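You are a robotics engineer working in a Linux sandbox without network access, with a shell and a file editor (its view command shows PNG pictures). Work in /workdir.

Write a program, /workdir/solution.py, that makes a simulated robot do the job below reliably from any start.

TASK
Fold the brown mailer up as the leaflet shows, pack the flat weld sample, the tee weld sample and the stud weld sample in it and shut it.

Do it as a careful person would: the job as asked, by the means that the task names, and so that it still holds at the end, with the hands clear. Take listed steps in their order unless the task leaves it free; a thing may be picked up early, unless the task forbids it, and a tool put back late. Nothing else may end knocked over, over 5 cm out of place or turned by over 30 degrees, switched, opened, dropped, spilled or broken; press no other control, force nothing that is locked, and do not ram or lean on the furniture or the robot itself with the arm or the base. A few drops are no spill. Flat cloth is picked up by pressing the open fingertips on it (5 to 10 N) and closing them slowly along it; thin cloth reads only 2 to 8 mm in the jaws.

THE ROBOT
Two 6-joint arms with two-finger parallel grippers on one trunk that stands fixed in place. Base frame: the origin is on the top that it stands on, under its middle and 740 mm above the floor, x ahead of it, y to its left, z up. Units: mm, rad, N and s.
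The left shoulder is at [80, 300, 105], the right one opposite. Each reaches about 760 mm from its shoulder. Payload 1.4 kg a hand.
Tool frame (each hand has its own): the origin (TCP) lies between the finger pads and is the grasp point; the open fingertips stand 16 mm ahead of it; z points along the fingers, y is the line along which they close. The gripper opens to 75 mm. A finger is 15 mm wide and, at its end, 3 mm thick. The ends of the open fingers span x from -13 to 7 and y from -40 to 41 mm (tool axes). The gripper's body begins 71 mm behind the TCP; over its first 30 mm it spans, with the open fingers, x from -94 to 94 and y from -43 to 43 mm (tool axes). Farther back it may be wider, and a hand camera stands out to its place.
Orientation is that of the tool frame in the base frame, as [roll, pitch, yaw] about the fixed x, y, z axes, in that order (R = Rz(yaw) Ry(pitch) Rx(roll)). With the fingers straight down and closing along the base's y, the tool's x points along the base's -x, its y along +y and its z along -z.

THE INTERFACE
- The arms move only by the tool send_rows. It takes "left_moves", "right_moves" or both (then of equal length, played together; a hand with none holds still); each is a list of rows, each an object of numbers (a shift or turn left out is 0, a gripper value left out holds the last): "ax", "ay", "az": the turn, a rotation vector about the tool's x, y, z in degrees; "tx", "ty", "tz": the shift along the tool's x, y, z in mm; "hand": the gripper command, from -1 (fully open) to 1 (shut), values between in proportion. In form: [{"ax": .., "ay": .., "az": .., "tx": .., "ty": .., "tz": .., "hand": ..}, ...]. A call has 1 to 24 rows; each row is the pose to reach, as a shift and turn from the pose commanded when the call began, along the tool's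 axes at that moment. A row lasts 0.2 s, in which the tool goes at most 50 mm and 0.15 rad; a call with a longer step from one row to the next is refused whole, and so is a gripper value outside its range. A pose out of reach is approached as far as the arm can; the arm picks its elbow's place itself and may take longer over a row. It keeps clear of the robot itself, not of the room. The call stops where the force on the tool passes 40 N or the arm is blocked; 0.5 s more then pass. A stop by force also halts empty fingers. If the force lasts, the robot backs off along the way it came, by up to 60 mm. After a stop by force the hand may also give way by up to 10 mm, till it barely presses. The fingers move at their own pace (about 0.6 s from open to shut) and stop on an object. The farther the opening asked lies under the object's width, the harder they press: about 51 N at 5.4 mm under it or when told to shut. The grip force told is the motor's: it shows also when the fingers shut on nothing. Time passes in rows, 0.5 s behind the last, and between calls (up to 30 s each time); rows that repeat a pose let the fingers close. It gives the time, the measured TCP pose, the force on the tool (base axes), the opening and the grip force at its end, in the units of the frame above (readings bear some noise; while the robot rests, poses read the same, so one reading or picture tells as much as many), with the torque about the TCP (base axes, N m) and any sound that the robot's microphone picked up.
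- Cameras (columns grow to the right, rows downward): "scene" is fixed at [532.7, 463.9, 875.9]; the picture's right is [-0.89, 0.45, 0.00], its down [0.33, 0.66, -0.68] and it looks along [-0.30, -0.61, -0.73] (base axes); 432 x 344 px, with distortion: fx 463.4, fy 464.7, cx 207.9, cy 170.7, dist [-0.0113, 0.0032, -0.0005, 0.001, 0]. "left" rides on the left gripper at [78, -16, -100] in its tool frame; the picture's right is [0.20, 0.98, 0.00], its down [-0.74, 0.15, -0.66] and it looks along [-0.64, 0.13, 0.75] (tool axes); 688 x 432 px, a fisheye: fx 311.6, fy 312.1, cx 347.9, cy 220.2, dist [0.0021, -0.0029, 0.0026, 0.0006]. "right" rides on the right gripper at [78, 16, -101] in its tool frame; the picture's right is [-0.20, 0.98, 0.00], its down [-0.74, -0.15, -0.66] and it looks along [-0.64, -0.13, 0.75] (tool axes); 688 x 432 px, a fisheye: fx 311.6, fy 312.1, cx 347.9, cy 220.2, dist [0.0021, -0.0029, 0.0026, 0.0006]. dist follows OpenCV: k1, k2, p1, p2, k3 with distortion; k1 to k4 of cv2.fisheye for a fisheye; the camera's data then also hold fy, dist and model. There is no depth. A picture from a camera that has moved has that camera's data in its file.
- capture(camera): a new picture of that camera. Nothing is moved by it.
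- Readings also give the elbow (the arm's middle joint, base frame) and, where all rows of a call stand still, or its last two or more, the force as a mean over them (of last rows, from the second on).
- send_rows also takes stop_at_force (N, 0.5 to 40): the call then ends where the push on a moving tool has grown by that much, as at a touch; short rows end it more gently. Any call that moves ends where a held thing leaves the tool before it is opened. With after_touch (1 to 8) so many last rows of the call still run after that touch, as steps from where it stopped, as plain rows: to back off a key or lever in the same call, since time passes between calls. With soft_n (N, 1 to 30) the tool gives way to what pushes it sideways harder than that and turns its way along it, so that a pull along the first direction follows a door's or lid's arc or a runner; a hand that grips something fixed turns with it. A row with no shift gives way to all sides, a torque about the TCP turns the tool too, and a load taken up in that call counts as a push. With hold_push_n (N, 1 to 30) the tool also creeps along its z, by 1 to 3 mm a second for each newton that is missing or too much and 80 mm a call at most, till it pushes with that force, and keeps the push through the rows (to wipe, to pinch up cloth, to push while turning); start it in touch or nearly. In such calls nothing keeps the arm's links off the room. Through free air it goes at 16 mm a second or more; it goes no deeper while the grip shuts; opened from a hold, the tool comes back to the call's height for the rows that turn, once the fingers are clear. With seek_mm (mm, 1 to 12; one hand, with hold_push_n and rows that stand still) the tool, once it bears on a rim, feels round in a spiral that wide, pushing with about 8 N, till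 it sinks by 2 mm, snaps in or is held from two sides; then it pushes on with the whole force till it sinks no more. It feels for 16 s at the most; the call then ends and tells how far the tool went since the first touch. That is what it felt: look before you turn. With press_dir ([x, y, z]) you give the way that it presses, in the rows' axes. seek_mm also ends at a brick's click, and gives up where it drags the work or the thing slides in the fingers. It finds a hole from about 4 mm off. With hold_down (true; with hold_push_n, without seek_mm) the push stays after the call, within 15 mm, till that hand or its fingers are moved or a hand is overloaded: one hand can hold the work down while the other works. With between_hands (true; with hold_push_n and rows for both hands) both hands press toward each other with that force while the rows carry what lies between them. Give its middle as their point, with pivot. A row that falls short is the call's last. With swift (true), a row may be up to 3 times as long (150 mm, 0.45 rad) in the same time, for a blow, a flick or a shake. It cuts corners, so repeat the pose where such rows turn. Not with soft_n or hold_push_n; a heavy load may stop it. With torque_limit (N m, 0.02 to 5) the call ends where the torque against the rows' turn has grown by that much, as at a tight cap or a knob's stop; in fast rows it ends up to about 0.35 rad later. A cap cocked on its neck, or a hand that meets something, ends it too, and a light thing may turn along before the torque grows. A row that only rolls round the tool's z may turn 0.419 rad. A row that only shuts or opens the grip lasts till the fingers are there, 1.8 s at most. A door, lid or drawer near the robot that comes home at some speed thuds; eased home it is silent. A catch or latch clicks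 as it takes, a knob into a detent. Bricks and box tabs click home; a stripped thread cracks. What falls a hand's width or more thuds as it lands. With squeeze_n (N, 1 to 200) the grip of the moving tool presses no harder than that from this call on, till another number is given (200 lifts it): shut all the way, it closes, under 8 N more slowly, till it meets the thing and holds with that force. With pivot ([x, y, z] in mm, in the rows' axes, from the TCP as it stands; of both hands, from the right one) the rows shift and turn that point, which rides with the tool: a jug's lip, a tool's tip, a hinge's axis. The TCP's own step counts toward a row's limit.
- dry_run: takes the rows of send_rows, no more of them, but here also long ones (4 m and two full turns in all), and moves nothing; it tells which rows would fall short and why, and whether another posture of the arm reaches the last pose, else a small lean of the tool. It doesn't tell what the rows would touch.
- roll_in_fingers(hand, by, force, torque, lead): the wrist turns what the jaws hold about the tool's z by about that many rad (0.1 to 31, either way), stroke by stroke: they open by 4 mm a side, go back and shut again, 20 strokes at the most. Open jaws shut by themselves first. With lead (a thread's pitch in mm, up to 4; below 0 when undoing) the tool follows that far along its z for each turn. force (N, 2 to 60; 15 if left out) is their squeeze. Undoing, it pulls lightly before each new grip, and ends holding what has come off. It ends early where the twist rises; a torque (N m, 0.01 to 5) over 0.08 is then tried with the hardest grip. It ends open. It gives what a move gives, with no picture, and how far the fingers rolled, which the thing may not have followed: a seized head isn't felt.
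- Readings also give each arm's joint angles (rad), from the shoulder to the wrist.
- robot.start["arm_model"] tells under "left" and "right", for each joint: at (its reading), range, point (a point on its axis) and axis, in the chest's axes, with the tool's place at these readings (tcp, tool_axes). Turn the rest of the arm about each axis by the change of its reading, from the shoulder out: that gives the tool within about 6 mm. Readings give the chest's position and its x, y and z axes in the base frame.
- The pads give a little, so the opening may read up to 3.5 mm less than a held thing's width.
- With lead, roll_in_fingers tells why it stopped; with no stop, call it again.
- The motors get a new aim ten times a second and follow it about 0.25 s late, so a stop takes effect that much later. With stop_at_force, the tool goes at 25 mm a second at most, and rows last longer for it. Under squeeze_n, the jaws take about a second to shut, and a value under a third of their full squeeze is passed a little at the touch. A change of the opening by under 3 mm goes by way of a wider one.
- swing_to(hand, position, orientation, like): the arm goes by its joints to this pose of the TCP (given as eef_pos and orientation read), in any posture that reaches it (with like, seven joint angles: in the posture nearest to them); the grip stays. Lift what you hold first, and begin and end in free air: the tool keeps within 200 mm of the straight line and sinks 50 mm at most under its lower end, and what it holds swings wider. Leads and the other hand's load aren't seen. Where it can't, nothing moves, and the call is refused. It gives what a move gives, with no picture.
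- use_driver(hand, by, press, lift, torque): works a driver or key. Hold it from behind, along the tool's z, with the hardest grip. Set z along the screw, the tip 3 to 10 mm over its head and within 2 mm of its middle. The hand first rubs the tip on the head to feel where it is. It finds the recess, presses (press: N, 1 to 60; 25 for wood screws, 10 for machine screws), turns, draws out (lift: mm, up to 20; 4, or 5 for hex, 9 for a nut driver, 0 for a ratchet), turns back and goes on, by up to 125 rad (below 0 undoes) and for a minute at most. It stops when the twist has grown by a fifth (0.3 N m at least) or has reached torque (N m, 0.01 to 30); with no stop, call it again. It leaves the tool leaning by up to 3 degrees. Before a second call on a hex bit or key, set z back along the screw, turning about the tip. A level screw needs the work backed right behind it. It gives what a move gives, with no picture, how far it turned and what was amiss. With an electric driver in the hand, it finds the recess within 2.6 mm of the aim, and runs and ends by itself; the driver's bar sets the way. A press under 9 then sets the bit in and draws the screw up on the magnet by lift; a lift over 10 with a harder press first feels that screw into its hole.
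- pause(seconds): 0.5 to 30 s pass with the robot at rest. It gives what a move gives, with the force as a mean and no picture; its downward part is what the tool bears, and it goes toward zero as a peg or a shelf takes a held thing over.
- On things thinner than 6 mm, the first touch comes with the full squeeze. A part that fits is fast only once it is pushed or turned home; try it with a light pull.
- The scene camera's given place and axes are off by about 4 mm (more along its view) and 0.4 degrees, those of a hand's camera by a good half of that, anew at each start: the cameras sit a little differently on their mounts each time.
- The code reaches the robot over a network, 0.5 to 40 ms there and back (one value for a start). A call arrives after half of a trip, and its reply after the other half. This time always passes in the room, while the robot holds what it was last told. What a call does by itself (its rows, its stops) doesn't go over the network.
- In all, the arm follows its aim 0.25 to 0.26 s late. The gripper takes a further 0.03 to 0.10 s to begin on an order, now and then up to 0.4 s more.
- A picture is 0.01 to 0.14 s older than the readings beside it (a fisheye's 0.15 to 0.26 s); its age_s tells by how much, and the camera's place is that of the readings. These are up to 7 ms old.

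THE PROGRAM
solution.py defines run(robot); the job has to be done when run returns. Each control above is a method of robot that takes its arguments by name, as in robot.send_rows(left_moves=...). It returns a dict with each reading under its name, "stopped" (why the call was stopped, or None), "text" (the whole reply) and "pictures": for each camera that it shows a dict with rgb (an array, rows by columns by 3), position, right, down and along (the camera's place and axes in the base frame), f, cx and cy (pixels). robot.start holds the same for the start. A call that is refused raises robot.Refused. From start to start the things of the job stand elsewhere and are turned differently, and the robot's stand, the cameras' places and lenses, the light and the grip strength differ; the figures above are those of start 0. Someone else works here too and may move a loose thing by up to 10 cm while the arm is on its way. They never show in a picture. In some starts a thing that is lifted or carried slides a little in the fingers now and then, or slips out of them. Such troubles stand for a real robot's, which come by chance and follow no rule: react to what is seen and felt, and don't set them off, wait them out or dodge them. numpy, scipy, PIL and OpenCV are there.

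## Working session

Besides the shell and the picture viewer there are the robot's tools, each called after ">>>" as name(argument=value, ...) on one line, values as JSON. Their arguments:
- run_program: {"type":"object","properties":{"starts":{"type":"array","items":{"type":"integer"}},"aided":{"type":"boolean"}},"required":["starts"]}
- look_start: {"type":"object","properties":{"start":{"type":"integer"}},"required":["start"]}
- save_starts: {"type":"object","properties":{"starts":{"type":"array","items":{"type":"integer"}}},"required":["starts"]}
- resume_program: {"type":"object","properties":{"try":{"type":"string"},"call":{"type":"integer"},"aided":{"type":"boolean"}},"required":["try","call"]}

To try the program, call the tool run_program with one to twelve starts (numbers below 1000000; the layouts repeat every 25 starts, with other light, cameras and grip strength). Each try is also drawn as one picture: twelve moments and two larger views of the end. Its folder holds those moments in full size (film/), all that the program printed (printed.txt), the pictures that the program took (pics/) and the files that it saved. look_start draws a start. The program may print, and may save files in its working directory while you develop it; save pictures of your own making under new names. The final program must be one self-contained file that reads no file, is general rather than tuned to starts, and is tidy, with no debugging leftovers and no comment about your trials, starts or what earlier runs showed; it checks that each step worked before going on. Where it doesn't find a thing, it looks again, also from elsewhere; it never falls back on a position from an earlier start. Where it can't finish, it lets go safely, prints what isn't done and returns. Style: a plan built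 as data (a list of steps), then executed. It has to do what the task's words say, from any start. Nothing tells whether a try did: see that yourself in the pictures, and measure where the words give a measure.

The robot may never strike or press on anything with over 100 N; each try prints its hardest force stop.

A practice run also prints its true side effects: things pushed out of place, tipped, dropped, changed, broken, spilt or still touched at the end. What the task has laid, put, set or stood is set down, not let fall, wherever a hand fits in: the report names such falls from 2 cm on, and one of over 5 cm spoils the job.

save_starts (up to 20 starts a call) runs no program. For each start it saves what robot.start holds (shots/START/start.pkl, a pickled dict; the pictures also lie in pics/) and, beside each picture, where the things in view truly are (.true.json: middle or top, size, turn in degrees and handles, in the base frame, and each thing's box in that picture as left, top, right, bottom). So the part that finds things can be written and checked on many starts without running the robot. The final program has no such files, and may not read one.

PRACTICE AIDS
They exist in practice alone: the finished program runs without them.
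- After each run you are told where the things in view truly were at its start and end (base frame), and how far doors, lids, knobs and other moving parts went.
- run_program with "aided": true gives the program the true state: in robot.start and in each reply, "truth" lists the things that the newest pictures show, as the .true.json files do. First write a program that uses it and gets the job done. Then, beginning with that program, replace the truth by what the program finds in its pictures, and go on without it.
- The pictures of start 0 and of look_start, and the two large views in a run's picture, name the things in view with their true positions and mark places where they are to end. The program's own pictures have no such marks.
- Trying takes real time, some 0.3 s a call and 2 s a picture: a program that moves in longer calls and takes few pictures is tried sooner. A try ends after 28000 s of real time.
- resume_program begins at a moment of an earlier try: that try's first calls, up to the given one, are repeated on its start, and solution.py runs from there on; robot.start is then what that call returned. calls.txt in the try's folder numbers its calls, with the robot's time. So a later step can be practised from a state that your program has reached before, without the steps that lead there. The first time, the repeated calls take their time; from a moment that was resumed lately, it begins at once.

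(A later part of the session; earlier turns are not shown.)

```bash
cd /workdir; cat src/d_rig.py; cat src/y_plan.py
```

```text
# ---------------------------------------------------------------- moving

ROW_MM, ROW_DEGREES = 42, 7.5
GIVE = 0.12  # mm / N, of the links and pads
NO_PUSH = np.zeros(3)
OVER = 90  # mm, the height at which the fingertips pass over the work


def other(hand):
    return HANDS[hand == "left"]


class Rig:
    """Moves the fingertips to poses in the base frame."""

    def __init__(self, robot):
        self.robot = robot
        self.arms = {hand: Arm(robot.start, hand) for hand in HANDS}
        self.push = dict.fromkeys(HANDS, NO_PUSH)
        self.came_by = dict.fromkeys(HANDS, [])
        self.sounds = []
        self.mailer = Mailer()
        self.random = np.random.default_rng(0)

    def take(self, reply):
        for arm in self.arms.values():
            arm.read(reply)
        self.sounds += re.findall(r"\w+", str(reply.get("heard", "")))
        return reply

    def spheres(self):
        return np.vstack([POLE] + [arm.spheres() for arm in self.arms.values()])

    def send(self, hand, frames, widths=None, **options):
        """Plays tool frames, one a row, with one opening or one for each. Gives why that ended early, or None."""
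        arm = self.arms[hand]
        rows = []
        for before, frame, width in zip([arm.commanded] + frames, frames, np.broadcast_to(widths, len(frames))):
            mm, degrees = apart(before, frame)
            n = int(max(mm / 48, degrees / 8.3)) + 1
            rows += [(between(before, frame, (i + 1) / n), width) for i in range(n)]
        for first in range(0, len(rows), 24):
            moves = []
            for frame, width in rows[first:first + 24]:
                step = inverse(arm.commanded) @ frame
                values = np.r_[step[:3, 3], np.degrees(turn_of(step[:3, :3]))]
                moves.append(dict(zip(("tx", "ty", "tz", "ax", "ay", "az"), values.tolist())))
                if width is not None:
                    moves[-1]["hand"] = float(1 - np.clip(width, 0, 75) / 37.5)
            reply = self.take(self.robot.send_rows(**{hand + "_moves": moves}, **options))
            arm.commanded = frame
            stop = reply["stopped"] or next((str(value) for key, value in reply.items() if "reach" in key), None)
            if reply["stopped"]:
                self.resume(other(hand))
            if stop and "left the tool" in stop and not len(arm.load):
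                arm.commanded = arm.tcp
                done = first + int(re.search(r"row (\d+)", stop).group(1)) - 1
                return self.send(hand, *map(list, zip(*rows[done:])), **options)
            if stop:
                arm.commanded, arm.goal, arm.trim, self.push[hand] = arm.tcp, arm.tip(), np.zeros(6), NO_PUSH
                return stop
        return None

    def resume(self, hand):
        """A stop also ends the other hand's push, so that is taken up again."""
        arm, push = self.arms[hand], self.push[hand]
        arm.commanded, self.push[hand] = arm.tcp, NO_PUSH
        if push.any():
            self.move(hand, [arm.goal], push=push)

    def command(self, hand, tip, push, near):
        """The joint command for the fingertips to be at a pose and push with a force."""
        arm = self.arms[hand]
        q, miss = arm.nearest(shift(*(GIVE * push)) @ tip, near)
        if miss > 15:
            raise Trouble("a pose is out of the %s arm's reach" % hand)
        return arm.within(q + arm.trim + arm.lean_for(q, tip[:3, 3], push))

    def move(self, hand, tips, widths=None, push=NO_PUSH, mm=30, degrees=6, rest=0, **options):
        """Goes in straight lines through poses; the push is reached at the first of them."""
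        arm = self.arms[hand]
        rows, q, push = [], arm.joints, np.asarray(push, float)
        for tip, width in zip(tips, np.broadcast_to(widths, len(tips))):
            distance, angle = apart(arm.goal, tip)
            n = int(max(distance / mm, angle / degrees, np.linalg.norm(push - self.push[hand]) / 7)) + 1
            for part in np.arange(1, n + 1) / n:
                q = self.command(hand, between(arm.goal, tip, part), self.push[hand] * (1 - part) + push * part, q)
                rows.append((arm.chain(q)[0], width))
            arm.goal, self.push[hand] = tip, push
        return self.send(hand, *map(list, zip(*rows, *rows[-1:] * rest)), **options)

    def grip(self, hand, width, squeeze=200):
        """Works the jaws where the hand stands. Gives the opening."""
        arm = self.arms[hand]
        self.send(hand, [arm.commanded] * 2, width, squeeze_n=squeeze)
        return arm.width

    def settle(self, hand, mm=2):
        """Leads the command until the soft joints have the fingertips at their goal."""
        arm = self.arms[hand]
        for _ in range(3):
            error = arm.nearest(arm.goal, arm.joints)[0] - arm.joints
            if max(apart(arm.tip(), arm.tip(arm.joints + error))) < mm:
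                break
            arm.trim = np.clip(arm.trim + 0.75 * error, -0.08, 0.08)
            self.move(hand, [arm.goal], push=self.push[hand], rest=1)

    def rise(self, hand, height, width=None):
        """Straight up till the fingertips have that height."""
        arm = self.arms[hand]
        if self.push[hand].any():
            self.move(hand, [shift(z=8) @ arm.goal])
        arm.trim = np.zeros(6)
        if arm.goal[2, 3] < height - 8:
            self.move(hand, [shift(z=height - arm.goal[2, 3]) @ arm.goal], width)

    def margin(self, hand, q, width, others=POLE, touched=()):
        """The room left in a posture: to other things, the arm's own root, the table, the stand's rear and the mailer."""
        spheres = self.arms[hand].spheres(q, width)
        return min(clearance(spheres, others), clearance(spheres[:-13], spheres[-5:]) - 15,
                   10 + min(z - radius for _, _, z, radius in spheres[:-1] if radius > 14),
                   80 + min(x - radius + 0.35 * z for x, _, z, radius in spheres[:-2]),
                   *self.mailer.distances(spheres, touched).values())

    def route(self, hand, last, over, width):
        """Joint angles, one set a row, on a clear way to a posture that keeps the fingertips above a height."""
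        arm = self.arms[hand]
        first = arm.solve(arm.commanded, arm.joints)[0]
        others = np.vstack([POLE, self.arms[other(hand)].spheres()])
        floor = min(over, arm.tip(first)[2, 3], arm.tip(last)[2, 3])

        ends = [(q, self.margin(hand, q, width, others) - 2) for q in (first, last)]

        def margin(q):
            wanted = min(22, *(room + 30 * np.abs(q - end)[:3].max() for end, room in ends))
            return min(self.margin(hand, q, width, others), arm.tip(q)[2, 3] - floor + 35) - wanted

        def rows(a, b):
            tips = [arm.tip(q) for q in np.linspace(a, b, 5)]
            mm, degrees = 4 * np.max(list(map(apart, tips, tips[1:])), 0)
            return list(np.linspace(a, b, int(max(mm / ROW_MM, degrees / ROW_DEGREES)) + 2)[1:])

        if all(margin(q) > 0 for q in rows(first, last)):
            return rows(first, last)
        along = np.linspace(first, last, 5)
        vias = [arm.nearest(shift(*(unit(arm.tip(q)[:3, 3] * (1, 1, 0) - arm.foot) * out + up * UP))
                            @ arm.tip(q), q)[0] for q in along for out, up in ((-120, 30), (-60, 30), (0, 60), (80, 40))]
        vias += self.came_by[hand][::-2][:12]
        for enough in (0, -8, -8, -16, -16):
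            scatter = self.random.normal(0, (0.25, 0.3, 0.35, 0.3, 0.3, 0.3), (100, 6))
            scattered = arm.within(np.repeat(along, 20, 0) + scatter)
            nodes = np.array([first, last] + [q for q in chain(vias, scattered) if margin(q) > enough + 3])
            lengths = np.linalg.norm((nodes[:, None] - nodes) * (1, 1, 1, 0.5, 0.5, 0.3), axis=2) ** 1.2 + 0.1
            clear = set()
            for _ in range(150):
                before, way = dijkstra(lengths, indices=1, return_predecessors=True)[1], [0]
                while before[way[-1]] >= 0:
                    way.append(before[way[-1]])
                if way[-1] != 1:
                    break
                for a, b in zip(way, way[1:]):
                    if (a, b) not in clear and not all(margin(q) > enough for q in rows(nodes[a], nodes[b])):
                        lengths[a, b] = lengths[b, a] = 0
                        break
                    clear.add((a, b))
                else:
                    return [q for a, b in zip(way, way[1:]) for q in rows(nodes[a], nodes[b])]
        raise Trouble("there is no clear way for the %s hand" % hand)

    def travel(self, hand, tip, width=None, over=OVER, push=NO_PUSH):
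        """Goes by the joints to a pose, with the fingertips kept above the work on the way."""
        arm = self.arms[hand]
        for extra in (0, 30, 60):
            self.rise(hand, over + extra)
            arm.trim, self.push[hand] = np.zeros(6), NO_PUSH
            last = arm.nearest(shift(z=max(0, over - tip[2, 3])) @ tip, arm.readings_for(tip)[0])[0]
            way = self.came_by[hand] = self.route(hand, last, over + extra, max(arm.width, width or 0))
            arm.goal = arm.tip(last)
            stop = self.send(hand, [arm.chain(q)[0] for q in way], width, squeeze_n=200)
            if not stop or apart(arm.tip(), arm.tip(last))[0] < 25:
                break
        else:
            raise Trouble("the %s hand was stopped on its way: %s" % (hand, stop))
        if apart(arm.goal, tip)[0] > 1 or push.any():
            self.move(hand, [tip], push=push)

    def make_way(self, hand, tips, swept=POLE[:0]):
        """Swings the other arm aside, as far as these poses and further swept spheres need it."""
        arm, idle = self.arms[hand], self.arms[other(hand)]
        needed = [arm.within(arm.readings_for(tip)[0]) for tip in tips]
        needed += [arm.joints + (needed[0] - arm.joints) * part for part in (0.33, 0.67)]
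        taken = np.vstack([arm.spheres(q, 75) for q in needed] + [swept])
        if clearance(idle.spheres()[:-5], taken) > 70 or self.push[idle.name].any():
            return
        for aside in (idle.aside(degrees) for degrees in range(5, 90, 16)):
            if clearance(idle.spheres(idle.readings_for(aside)[0])[:-5], taken) > 80:
                break
        self.travel(idle.name, aside, over=130)

    def wait(self, seconds):
        self.take(self.robot.pause(seconds=seconds))

    def room(self, hand, tips, touched=HINGES, width=20):
        """How well an arm can take these poses: the least margin of its joints (rad / 100) and to obstacles (mm)."""
        arm, least, before = self.arms[hand], np.inf, None
        fixed = np.vstack([POLE, [(*self.arms[other(hand)].points[0][:2], z, 72) for z in (50, 110, 170)]])
        for tip in tips:
            q, room = arm.readings_for(tip)
            if room < -0.3 or before is not None and np.abs(q - before).max() > 2.6:
                return -99
            least, before = min(least, 100 * room + 4, self.margin(hand, q, width, fixed, touched)), q
        return least

    def choose(self, ways, hands=HANDS, touched=HINGES, width=20):
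        """From ways, which map keys to poses, the better ones first: a hand, a key and the hand's way round."""
        tried = []
        for key, tips in ways.items():
            tried += [(self.room(hand, [tip @ flip for tip in tips], touched, width), hand, key, flip)
                      for hand in hands for flip in (np.eye(4), HALF_TURN)]
            room, *best = max(tried, key=lambda option: option[0])
            if room > 12:
                break
        if room < -8:
            raise Trouble("neither arm has room for this step")
        return best


# ---------------------------------------------------------------- the plan

# (what is done, the creases that may be anywhere if it fails, the action, its values)
PLAN = [
    ("find the mailer", [], Job.find_mailer),
    ("aim the right hand", [], Job.survey, "right"),
    ("aim the left hand", [], Job.survey, "left"),
    ("clear the flat sample away", [], Job.clear_away, "flat"),
    ("clear the tee sample away", [], Job.clear_away, "tee"),
    ("clear the stud sample away", [], Job.clear_away, "stud"),
    ("raise the front wall", ["front"], Job.raise_flap, "front", 55),
    ("square the front wall", ["front"], Job.raise_flap, "front", 80, FOR_FLAPS),
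    ("raise the first side's edge", ["inner+"], Job.raise_flap, "inner+", 32, FOR_FLAPS),
    ("raise the second side's edge", ["inner-"], Job.raise_flap, "inner-", 32, FOR_FLAPS),
    ("fold the first back ear", ["back ear+"], Job.raise_flap, "back ear+", 82, FOR_FLAPS),
    ("fold the second back ear", ["back ear-"], Job.raise_flap, "back ear-", 82, FOR_FLAPS),
    ("fold the first front ear", ["front ear+"], Job.fold_ear, "left", "+"),
    ("fold the second front ear", ["front ear-"], Job.fold_ear, "right", "-"),
    ("fold the back wall and one side", ["back", "outer-", "top-", "inner-"], Job.fold_side, "left", "-"),
    ("fold the other side", ["outer+", "top+", "inner+"], Job.fold_side, "right", "+"),
    ("pack the flat sample", [], Job.pack, "flat", 10, 31, 20),
    ("pack the tee sample", [], Job.pack, "tee", 41, -16, 0),
    ("pack the stud sample", [], Job.pack, "stud", -22, -16, 0),
    ("fold the tuck flap", ["lid", "tuck"], Job.fold_tuck, "left", "-"),
    ("fold the first wing", ["wing-"], Job.fold_wing, "left", "-"),
    ("fold the second wing", ["wing+"], Job.fold_wing, "right", "+"),
    ("shut the lid", [], Job.shut, "right", "+"),
    ("take the hands away", [], Job.stand_clear),
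]
ATTEMPTS = 4


def carry_out(job, what, loose, action, *values):
    """Does a step, if need be several times. Gives whether it worked."""
    for attempt in range(ATTEMPTS):
        try:
            if attempt:
                job.recover(loose)
            action(job, *values)
            return True
        except (Trouble, job.rig.robot.Refused) as trouble:
            print("Trying to %s: %s." % (what, trouble))
    return False


def run(robot):
    job = Job(robot)
    for index, step in enumerate(PLAN):
        if not carry_out(job, *step):
            with suppress(Trouble, robot.Refused):
                job.stand_clear()
            print("Not done: " + "; ".join(step[0] for step in PLAN[index:]) + ".")
            return
    print("The mailer is folded, packed and shut.")
```

```bash
cd /workdir; for s in 2 9 13; do echo "#### $s"; grep -E "^==|TROUB|STOP|FAILED|click" runs/063_start$s/log.txt | sed 's/  */ /g' | cut -c1-140 | head -70; done
```

```text
#### 2
== 2 0 find the mailer t=1
== 11 1 aim the right hand t=17
== 24 2 aim the left hand t=41
== 44 3 clear the flat sample away t=78
== 80 4 clear the tee sample away t=139
TROUBLE recover
== 156 recovered t=265
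== 210 5 clear the stud sample away t=349
232 r -24,-70,20 e 3,-6,-2 F -1,1,3 w57.3/0 M172,-106,112 front=11 STOP stopped in row 5 (right hand): the force on the tool passed its limi
== 284 6 raise the front wall t=490
== 314 7 square the front wall t=548
== 348 8 raise the first side's edge t=610
== 382 9 raise the second side's edge t=668
457 r 74,86,23 e 13,-2,1 F -1,1,-1 w49.6/0 M274,3,90 be+=89 STOP row 1 (row 1: the arm can't take that pose from this posture; short by 0.0 
== 461 10 fold the first back ear t=810
== 506 11 fold the second back ear t=903
== 533 12 fold the first front ear t=956
== 558 13 fold the second front ear t=1002
 [('heard', 'click')]
== 709 14 fold the back wall and one side t=1236
TROUBLE recover
TROUBLE CRASH Traceback (most recent call last):
 def recover(s,c): print('TROUBLE recover'); mark(s,None); _recover(s,c); mark(s,'recovered')
== 1126 GAVE UP 15 t=1955
#### 9
== 2 0 find the mailer t=1
== 14 1 aim the right hand t=19
== 27 2 aim the left hand t=40
== 56 3 clear the flat sample away t=86
== 117 4 clear the tee sample away t=180
== 135 5 clear the stud sample away t=204
== 178 6 raise the front wall t=292
== 210 7 square the front wall t=354
== 242 8 raise the first side's edge t=412
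== 274 9 raise the second side's edge t=473
== 321 10 fold the first back ear t=565
== 379 11 fold the second back ear t=679
== 404 12 fold the first front ear t=730
== 428 13 fold the second front ear t=776
679 look l FAILED s-46 d 2,-2,-1 back:89/92 back ear+:78/83 top+:-5/0 inner+:45/39 wing-:0/4 top-:48/38 inner-:66/72 
TROUBLE recover
867 look s FAILED s-326 d 0,-2,0 front:87/84 back:91/44 back ear+:78/88 top+:-5/0 inner+:45/39 top-:48/38 inner-:66/72 t20z20
873 look l FAILED s-357 d -5,1,0 front:87/84 back:91/44 back ear+:78/88 top+:-5/0 top-:48/38 inner-:66/72 t35z31
876 look l FAILED s-231 d -5,1,0 front:87/84 back:91/44 back ear+:78/88 top+:-5/0 inner+:45/39 top-:48/38 inner-:66/72 t35z31
879 look l FAILED s-287 d -5,1,0 front:87/84 back:91/44 back ear+:78/88 top+:-5/0 inner+:45/39 top-:48/38 inner-:66/72 t35z31
882 look l FAILED s-372 d -5,1,0 front:87/84 back:91/44 back ear+:78/88 wing-:0/4 top-:48/38 inner-:66/72 t35z31
886 look r FAILED s-335 d -5,1,0 front:87/84 back:91/44 back ear+:78/88 top+:-5/0 inner+:45/39 top-:48/38 inner-:66/72 t35z31
== 886 recovered t=1546
890 look l FAILED s-84 d -8,4,-2 front:87/84 back:91/44 back ear+:78/88 top+:-5/0 inner+:45/39 top-:48/38 inner-:66/72 t36z32
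893 look l FAILED s-332 d -8,4,-2 front:87/84 back:91/44 back ear+:78/88 top+:-5/0 inner+:45/39 top-:48/38 inner-:66/72 t36z32
895 look s FAILED s-273 d -8,4,-2 front:87/84 back:91/44 back ear+:78/88 top+:-5/0 inner+:45/39 top-:48/38 inner-:66/72 t36z32
TROUBLE recover
897 look s FAILED s-299 d -8,4,-2 front:87/84 back:91/44 back ear+:78/88 top+:-5/0 inner+:45/39 top-:48/38 inner-:66/72 t36z32
900 look l FAILED s-351 d -8,4,-2 front:87/84 back:91/44 back ear+:78/88 top-:48/38 inner-:66/72 t36z32
903 look l FAILED s-340 d -8,4,-2 front:87/84 back:91/44 back ear+:78/88 top+:-5/0 inner+:45/39 top-:48/38 inner-:66/72 t36z32
906 look l FAILED s-306 d -8,4,-2 front:87/84 back ear+:78/88 top+:-5/0 inner+:45/39 top-:48/38 inner-:66/72 t36z32
909 look l FAILED s-374 d -8,4,-2 front:87/84 back:91/44 back ear+:78/88 wing-:0/4 top-:48/38 inner-:66/72 t36z32
913 look r FAILED s-566 d -8,4,-2 front:87/84 back:91/44 back ear+:78/88 top+:-5/0 inner+:45/39 top-:48/38 inner-:66/72 t36z32
== 913 recovered t=1607
917 look l FAILED s-132 d -8,4,-2 front:87/84 back:91/44 back ear+:78/88 top+:-5/0 inner+:45/39 top-:48/38 inner-:66/72 t36z32
920 look l FAILED s-361 d -8,4,-2 front:87/84 back:91/44 back ear+:78/88 top+:-5/0 inner+:45/39 top-:48/38 inner-:66/72 t36z32
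922 look s FAILED s-216 d -8,4,-2 front:87/84 back:91/44 back ear+:78/88 top+:-5/0 inner+:45/39 top-:48/38 inner-:66/72 t36z32
TROUBLE recover
924 look s FAILED s-273 d -8,4,-2 front:87/84 back:91/44 back ear+:78/88 top+:-5/0 inner+:45/39 top-:48/38 inner-:66/72 t36z32
927 look l FAILED s-255 d -8,4,-2 front:87/84 back:91/44 back ear+:78/88 top-:48/38 inner-:66/72 t36z32
930 look l FAILED s-396 d -8,4,-2 front:87/84 back:91/44 back ear+:78/88 top+:-5/0 inner+:45/39 top-:48/38 inner-:66/72 t36z32
933 look l FAILED s-267 d -8,4,-2 front:87/84 back ear+:78/88 top+:-5/0 inner+:45/39 top-:48/38 inner-:66/72 t36z32
936 look l FAILED s-386 d -8,4,-2 front:87/84 back:91/44 back ear+:78/88 wing-:0/4 top-:48/38 inner-:66/72 t36z32
940 look r FAILED s-273 d -8,4,-2 front:87/84 back:91/44 back ear+:78/88 top+:-5/0 inner+:45/39 top-:48/38 inner-:66/72 t36z32
== 940 recovered t=1676
944 look l FAILED s-163 d -8,4,-2 front:87/84 back:91/44 back ear+:78/88 top+:-5/0 inner+:45/39 top-:48/38 inner-:66/72 t36z32
947 look l FAILED s-280 d -8,4,-2 front:87/84 back:91/44 back ear+:78/88 top+:-5/0 inner+:45/39 top-:48/38 inner-:66/72 t36z32
949 look s FAILED s-253 d -8,4,-2 front:87/84 back:91/44 back ear+:78/88 top+:-5/0 inner+:45/39 top-:48/38 inner-:66/72 t36z32
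== 949 GAVE UP 14 t=1700
#### 13
== 2 0 find the mailer t=1
== 14 1 aim the right hand t=19
== 27 2 aim the left hand t=43
40 r -313,-40,48 e 228,-143,17 F 1,6,-1 w0.0/39 flat:359,-5,20/-91/t13 STOP stopped in row 11 (right hand): the held thing left the tool; th
TROUBLE recover
== 55 recovered t=86
== 131 3 clear the flat sample away t=206
== 150 4 clear the tee sample away t=231
== 171 5 clear the stud sample away t=260
209 r -25,-73,1 e -1,0,1 F 2,-2,9 w57.8/3 M199,-97,106 front=33 STOP stopped in row 2 (right hand): the force on the tool passed its limit a
== 230 6 raise the front wall t=378
== 230 7 square the front wall t=378
== 276 8 raise the first side's edge t=459
== 309 9 raise the second side's edge t=517
== 380 10 fold the first back ear t=649
== 443 11 fold the second back ear t=768
== 471 12 fold the first front ear t=822
== 495 13 fold the second front ear t=866
721 l -86,-9,-2 e 1,7,8 F -1,-2,2 w15.2/0 STOP row 1 (row 1: the arm can't take that pose from this posture; short by 0.0 mm and 0.052 ra
739 l -86,-2,110 e 1,-28,-7 F -1,-6,-3 w60.4/0 GAP-2 STOP row 9 (row 9: the arm would meet the other arm; short by 2.0 mm and 0.052 rad)
766 l -87,-8,1 e 1,9,9 F 0,-1,0 w14.5/0 inner-=116 STOP row 1 (row 1: the arm can't take that pose from this posture; short by 0.0 mm and 0.
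795 l -87,-11,-5 e -2,8,9 F -4,-8,18 w16.5/0 STOP stopped in row 2 (left hand): the force on the tool passed its limit at 51 N (the readings
799 l -85,-7,110 e 3,-19,1 F -3,-4,-3 w59.7/0 GAP1 STOP row 9 (row 9: the arm would meet the other arm; short by 3.0 mm and 0.105 rad)
800 l -85,-7,108 e 3,-20,3 F -1,-5,-2 w59.7/0 GAP1 STOP row 1 (row 1: the arm would meet the other arm; short by 4.0 mm and 0.087 rad)
858 l -85,4,110 e 3,-16,4 F -3,-5,-2 w60.4/0 GAP2 STOP row 9 (row 9: the arm would meet the other arm; short by 4.0 mm and 0.105 rad)
859 l -85,4,108 e 2,-16,6 F -2,-5,-2 w60.4/0 GAP2 STOP row 1 (row 1: the arm would meet the other arm; short by 2.0 mm and 0.105 rad)
TROUBLE recover
923 look s FAILED s-173 d 1,1,0 front:87/84 back ear+:77/90 top+:-3/0 inner+:40/36 top-:48/35 inner-:66/73 t22z21
929 look l FAILED s-297 d -7,5,0 front:87/83 back:90/43 back ear+:77/90 inner+:40/36 top-:48/35 inner-:66/73 t43z37
932 look l FAILED s-194 d -7,5,0 front:87/83 back:90/43 back ear+:77/90 top+:-3/0 top-:48/35 inner-:66/73 t43z37
935 look l FAILED s-142 d -7,5,0 front:87/83 back ear+:77/90 top+:-3/0 inner+:40/36 top-:48/35 inner-:66/73 t43z37
938 look l FAILED s-163 d -7,5,0 front:87/83 back:90/43 back ear+:77/90 inner+:40/36 top-:48/35 inner-:66/73 t43z37
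941 look r FAILED s-589 d -7,5,0 front:87/83 back:90/43 back ear+:77/90 top+:-3/0 inner+:40/36 top-:48/35 inner-:66/73 t43z37
== 941 recovered t=1622
945 look l FAILED s-285 d -7,5,0 front:87/83 back:90/43 back ear+:77/90 top+:-3/0 inner+:40/36 top-:48/35 inner-:66/73 t43z37
948 look l FAILED s-257 d -7,5,0 front:87/83 back:90/43 back ear+:77/90 top+:-3/0 inner+:40/36 top-:48/35 inner-:66/73 t43z37
950 look s FAILED s-271 d -7,5,0 front:87/83 back:90/43 back ear+:77/90 top+:-3/0 inner+:40/36 top-:48/35 inner-:66/73 t43z37
TROUBLE recover
952 look s FAILED s-286 d -7,5,0 front:87/83 back:90/43 back ear+:77/90 top+:-3/0 inner+:40/36 top-:48/35 inner-:66/73 t43z37
955 look l FAILED s-256 d -7,5,0 front:87/83 back:90/43 inner+:40/36 top-:48/35 inner-:66/73 t43z37
958 look l FAILED s-380 d -7,5,0 front:87/83 back:90/43 back ear+:77/90 top+:-3/0 top-:48/35 inner-:66/73 t43z37
961 look l FAILED s-147 d -7,5,0 front:87/83 back ear+:77/90 top+:-3/0 inner+:40/36 top-:48/35 inner-:66/73 t43z37
964 look l FAILED s-122 d -7,5,0 front:87/83 back:90/43 inner+:40/36 top-:48/35 inner-:66/73 t43z37
967 look r FAILED s-544 d -7,5,0 front:87/83 back ear+:77/90 top+:-3/0 inner+:40/36 top-:48/35 inner-:66/73 t43z37
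== 967 recovered t=1674
971 look l FAILED s-311 d -7,5,0 front:87/83 back:90/43 back ear+:77/90 top+:-3/0 inner+:40/36 top-:48/35 inner-:66/73 t43z37
974 look l FAILED s-367 d -7,5,0 front:87/83 back:90/43 back ear+:77/90 top+:-3/0 inner+:40/36 top-:48/35 inner-:66/73 t43z37
976 look s FAILED s-281 d -7,5,0 front:87/83 back:90/43 back ear+:77/90 top+:-3/0 inner+:40/36 top-:48/35 inner-:66/73 t43z37
TROUBLE recover
978 look s FAILED s-368 d -7,5,0 front:87/83 back:90/43 back ear+:77/90 top+:-3/0 inner+:40/36 top-:48/35 inner-:66/73 t43z37
981 look l FAILED s-583 d -7,5,0 front:87/83 back:90/43 inner+:40/36 top-:48/35 inner-:66/73 t43z37
984 look l FAILED s-404 d -7,5,0 front:87/83 back:90/43 back ear+:77/90 top+:-3/0 top-:48/35 inner-:66/73 t43z37
987 look l FAILED s-142 d -7,5,0 front:87/83 back ear+:77/90 top+:-3/0 inner+:40/36 top-:48/35 inner-:66/73 t43z37
990 look l FAILED s-167 d -7,5,0 front:87/83 back:90/43 inner+:40/36 top-:48/35 inner-:66/73 t43z37
993 look r FAILED s-445 d -7,5,0 front:87/83 back ear+:77/90 top+:-3/0 inner+:40/36 top-:48/35 inner-:66/73 t43z37
== 993 recovered t=1734
997 look l FAILED s-354 d -7,5,0 front:87/83 back:90/43 back ear+:77/90 top+:-3/0 inner+:40/36 top-:48/35 inner-:66/73 t43z37
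1000 look l FAILED s-300 d -7,5,0 front:87/83 back:90/43 back ear+:77/90 top+:-3/0 inner+:40/36 top-:48/35 inner-:66/73 t43z37
1002 look s FAILED s-312 d -7,5,0 front:87/83 back:90/43 back ear+:77/90 top+:-3/0 inner+:40/36 top-:48/35 inner-:66/73 t43z37
== 1002 GAVE UP 14 t=1754
```

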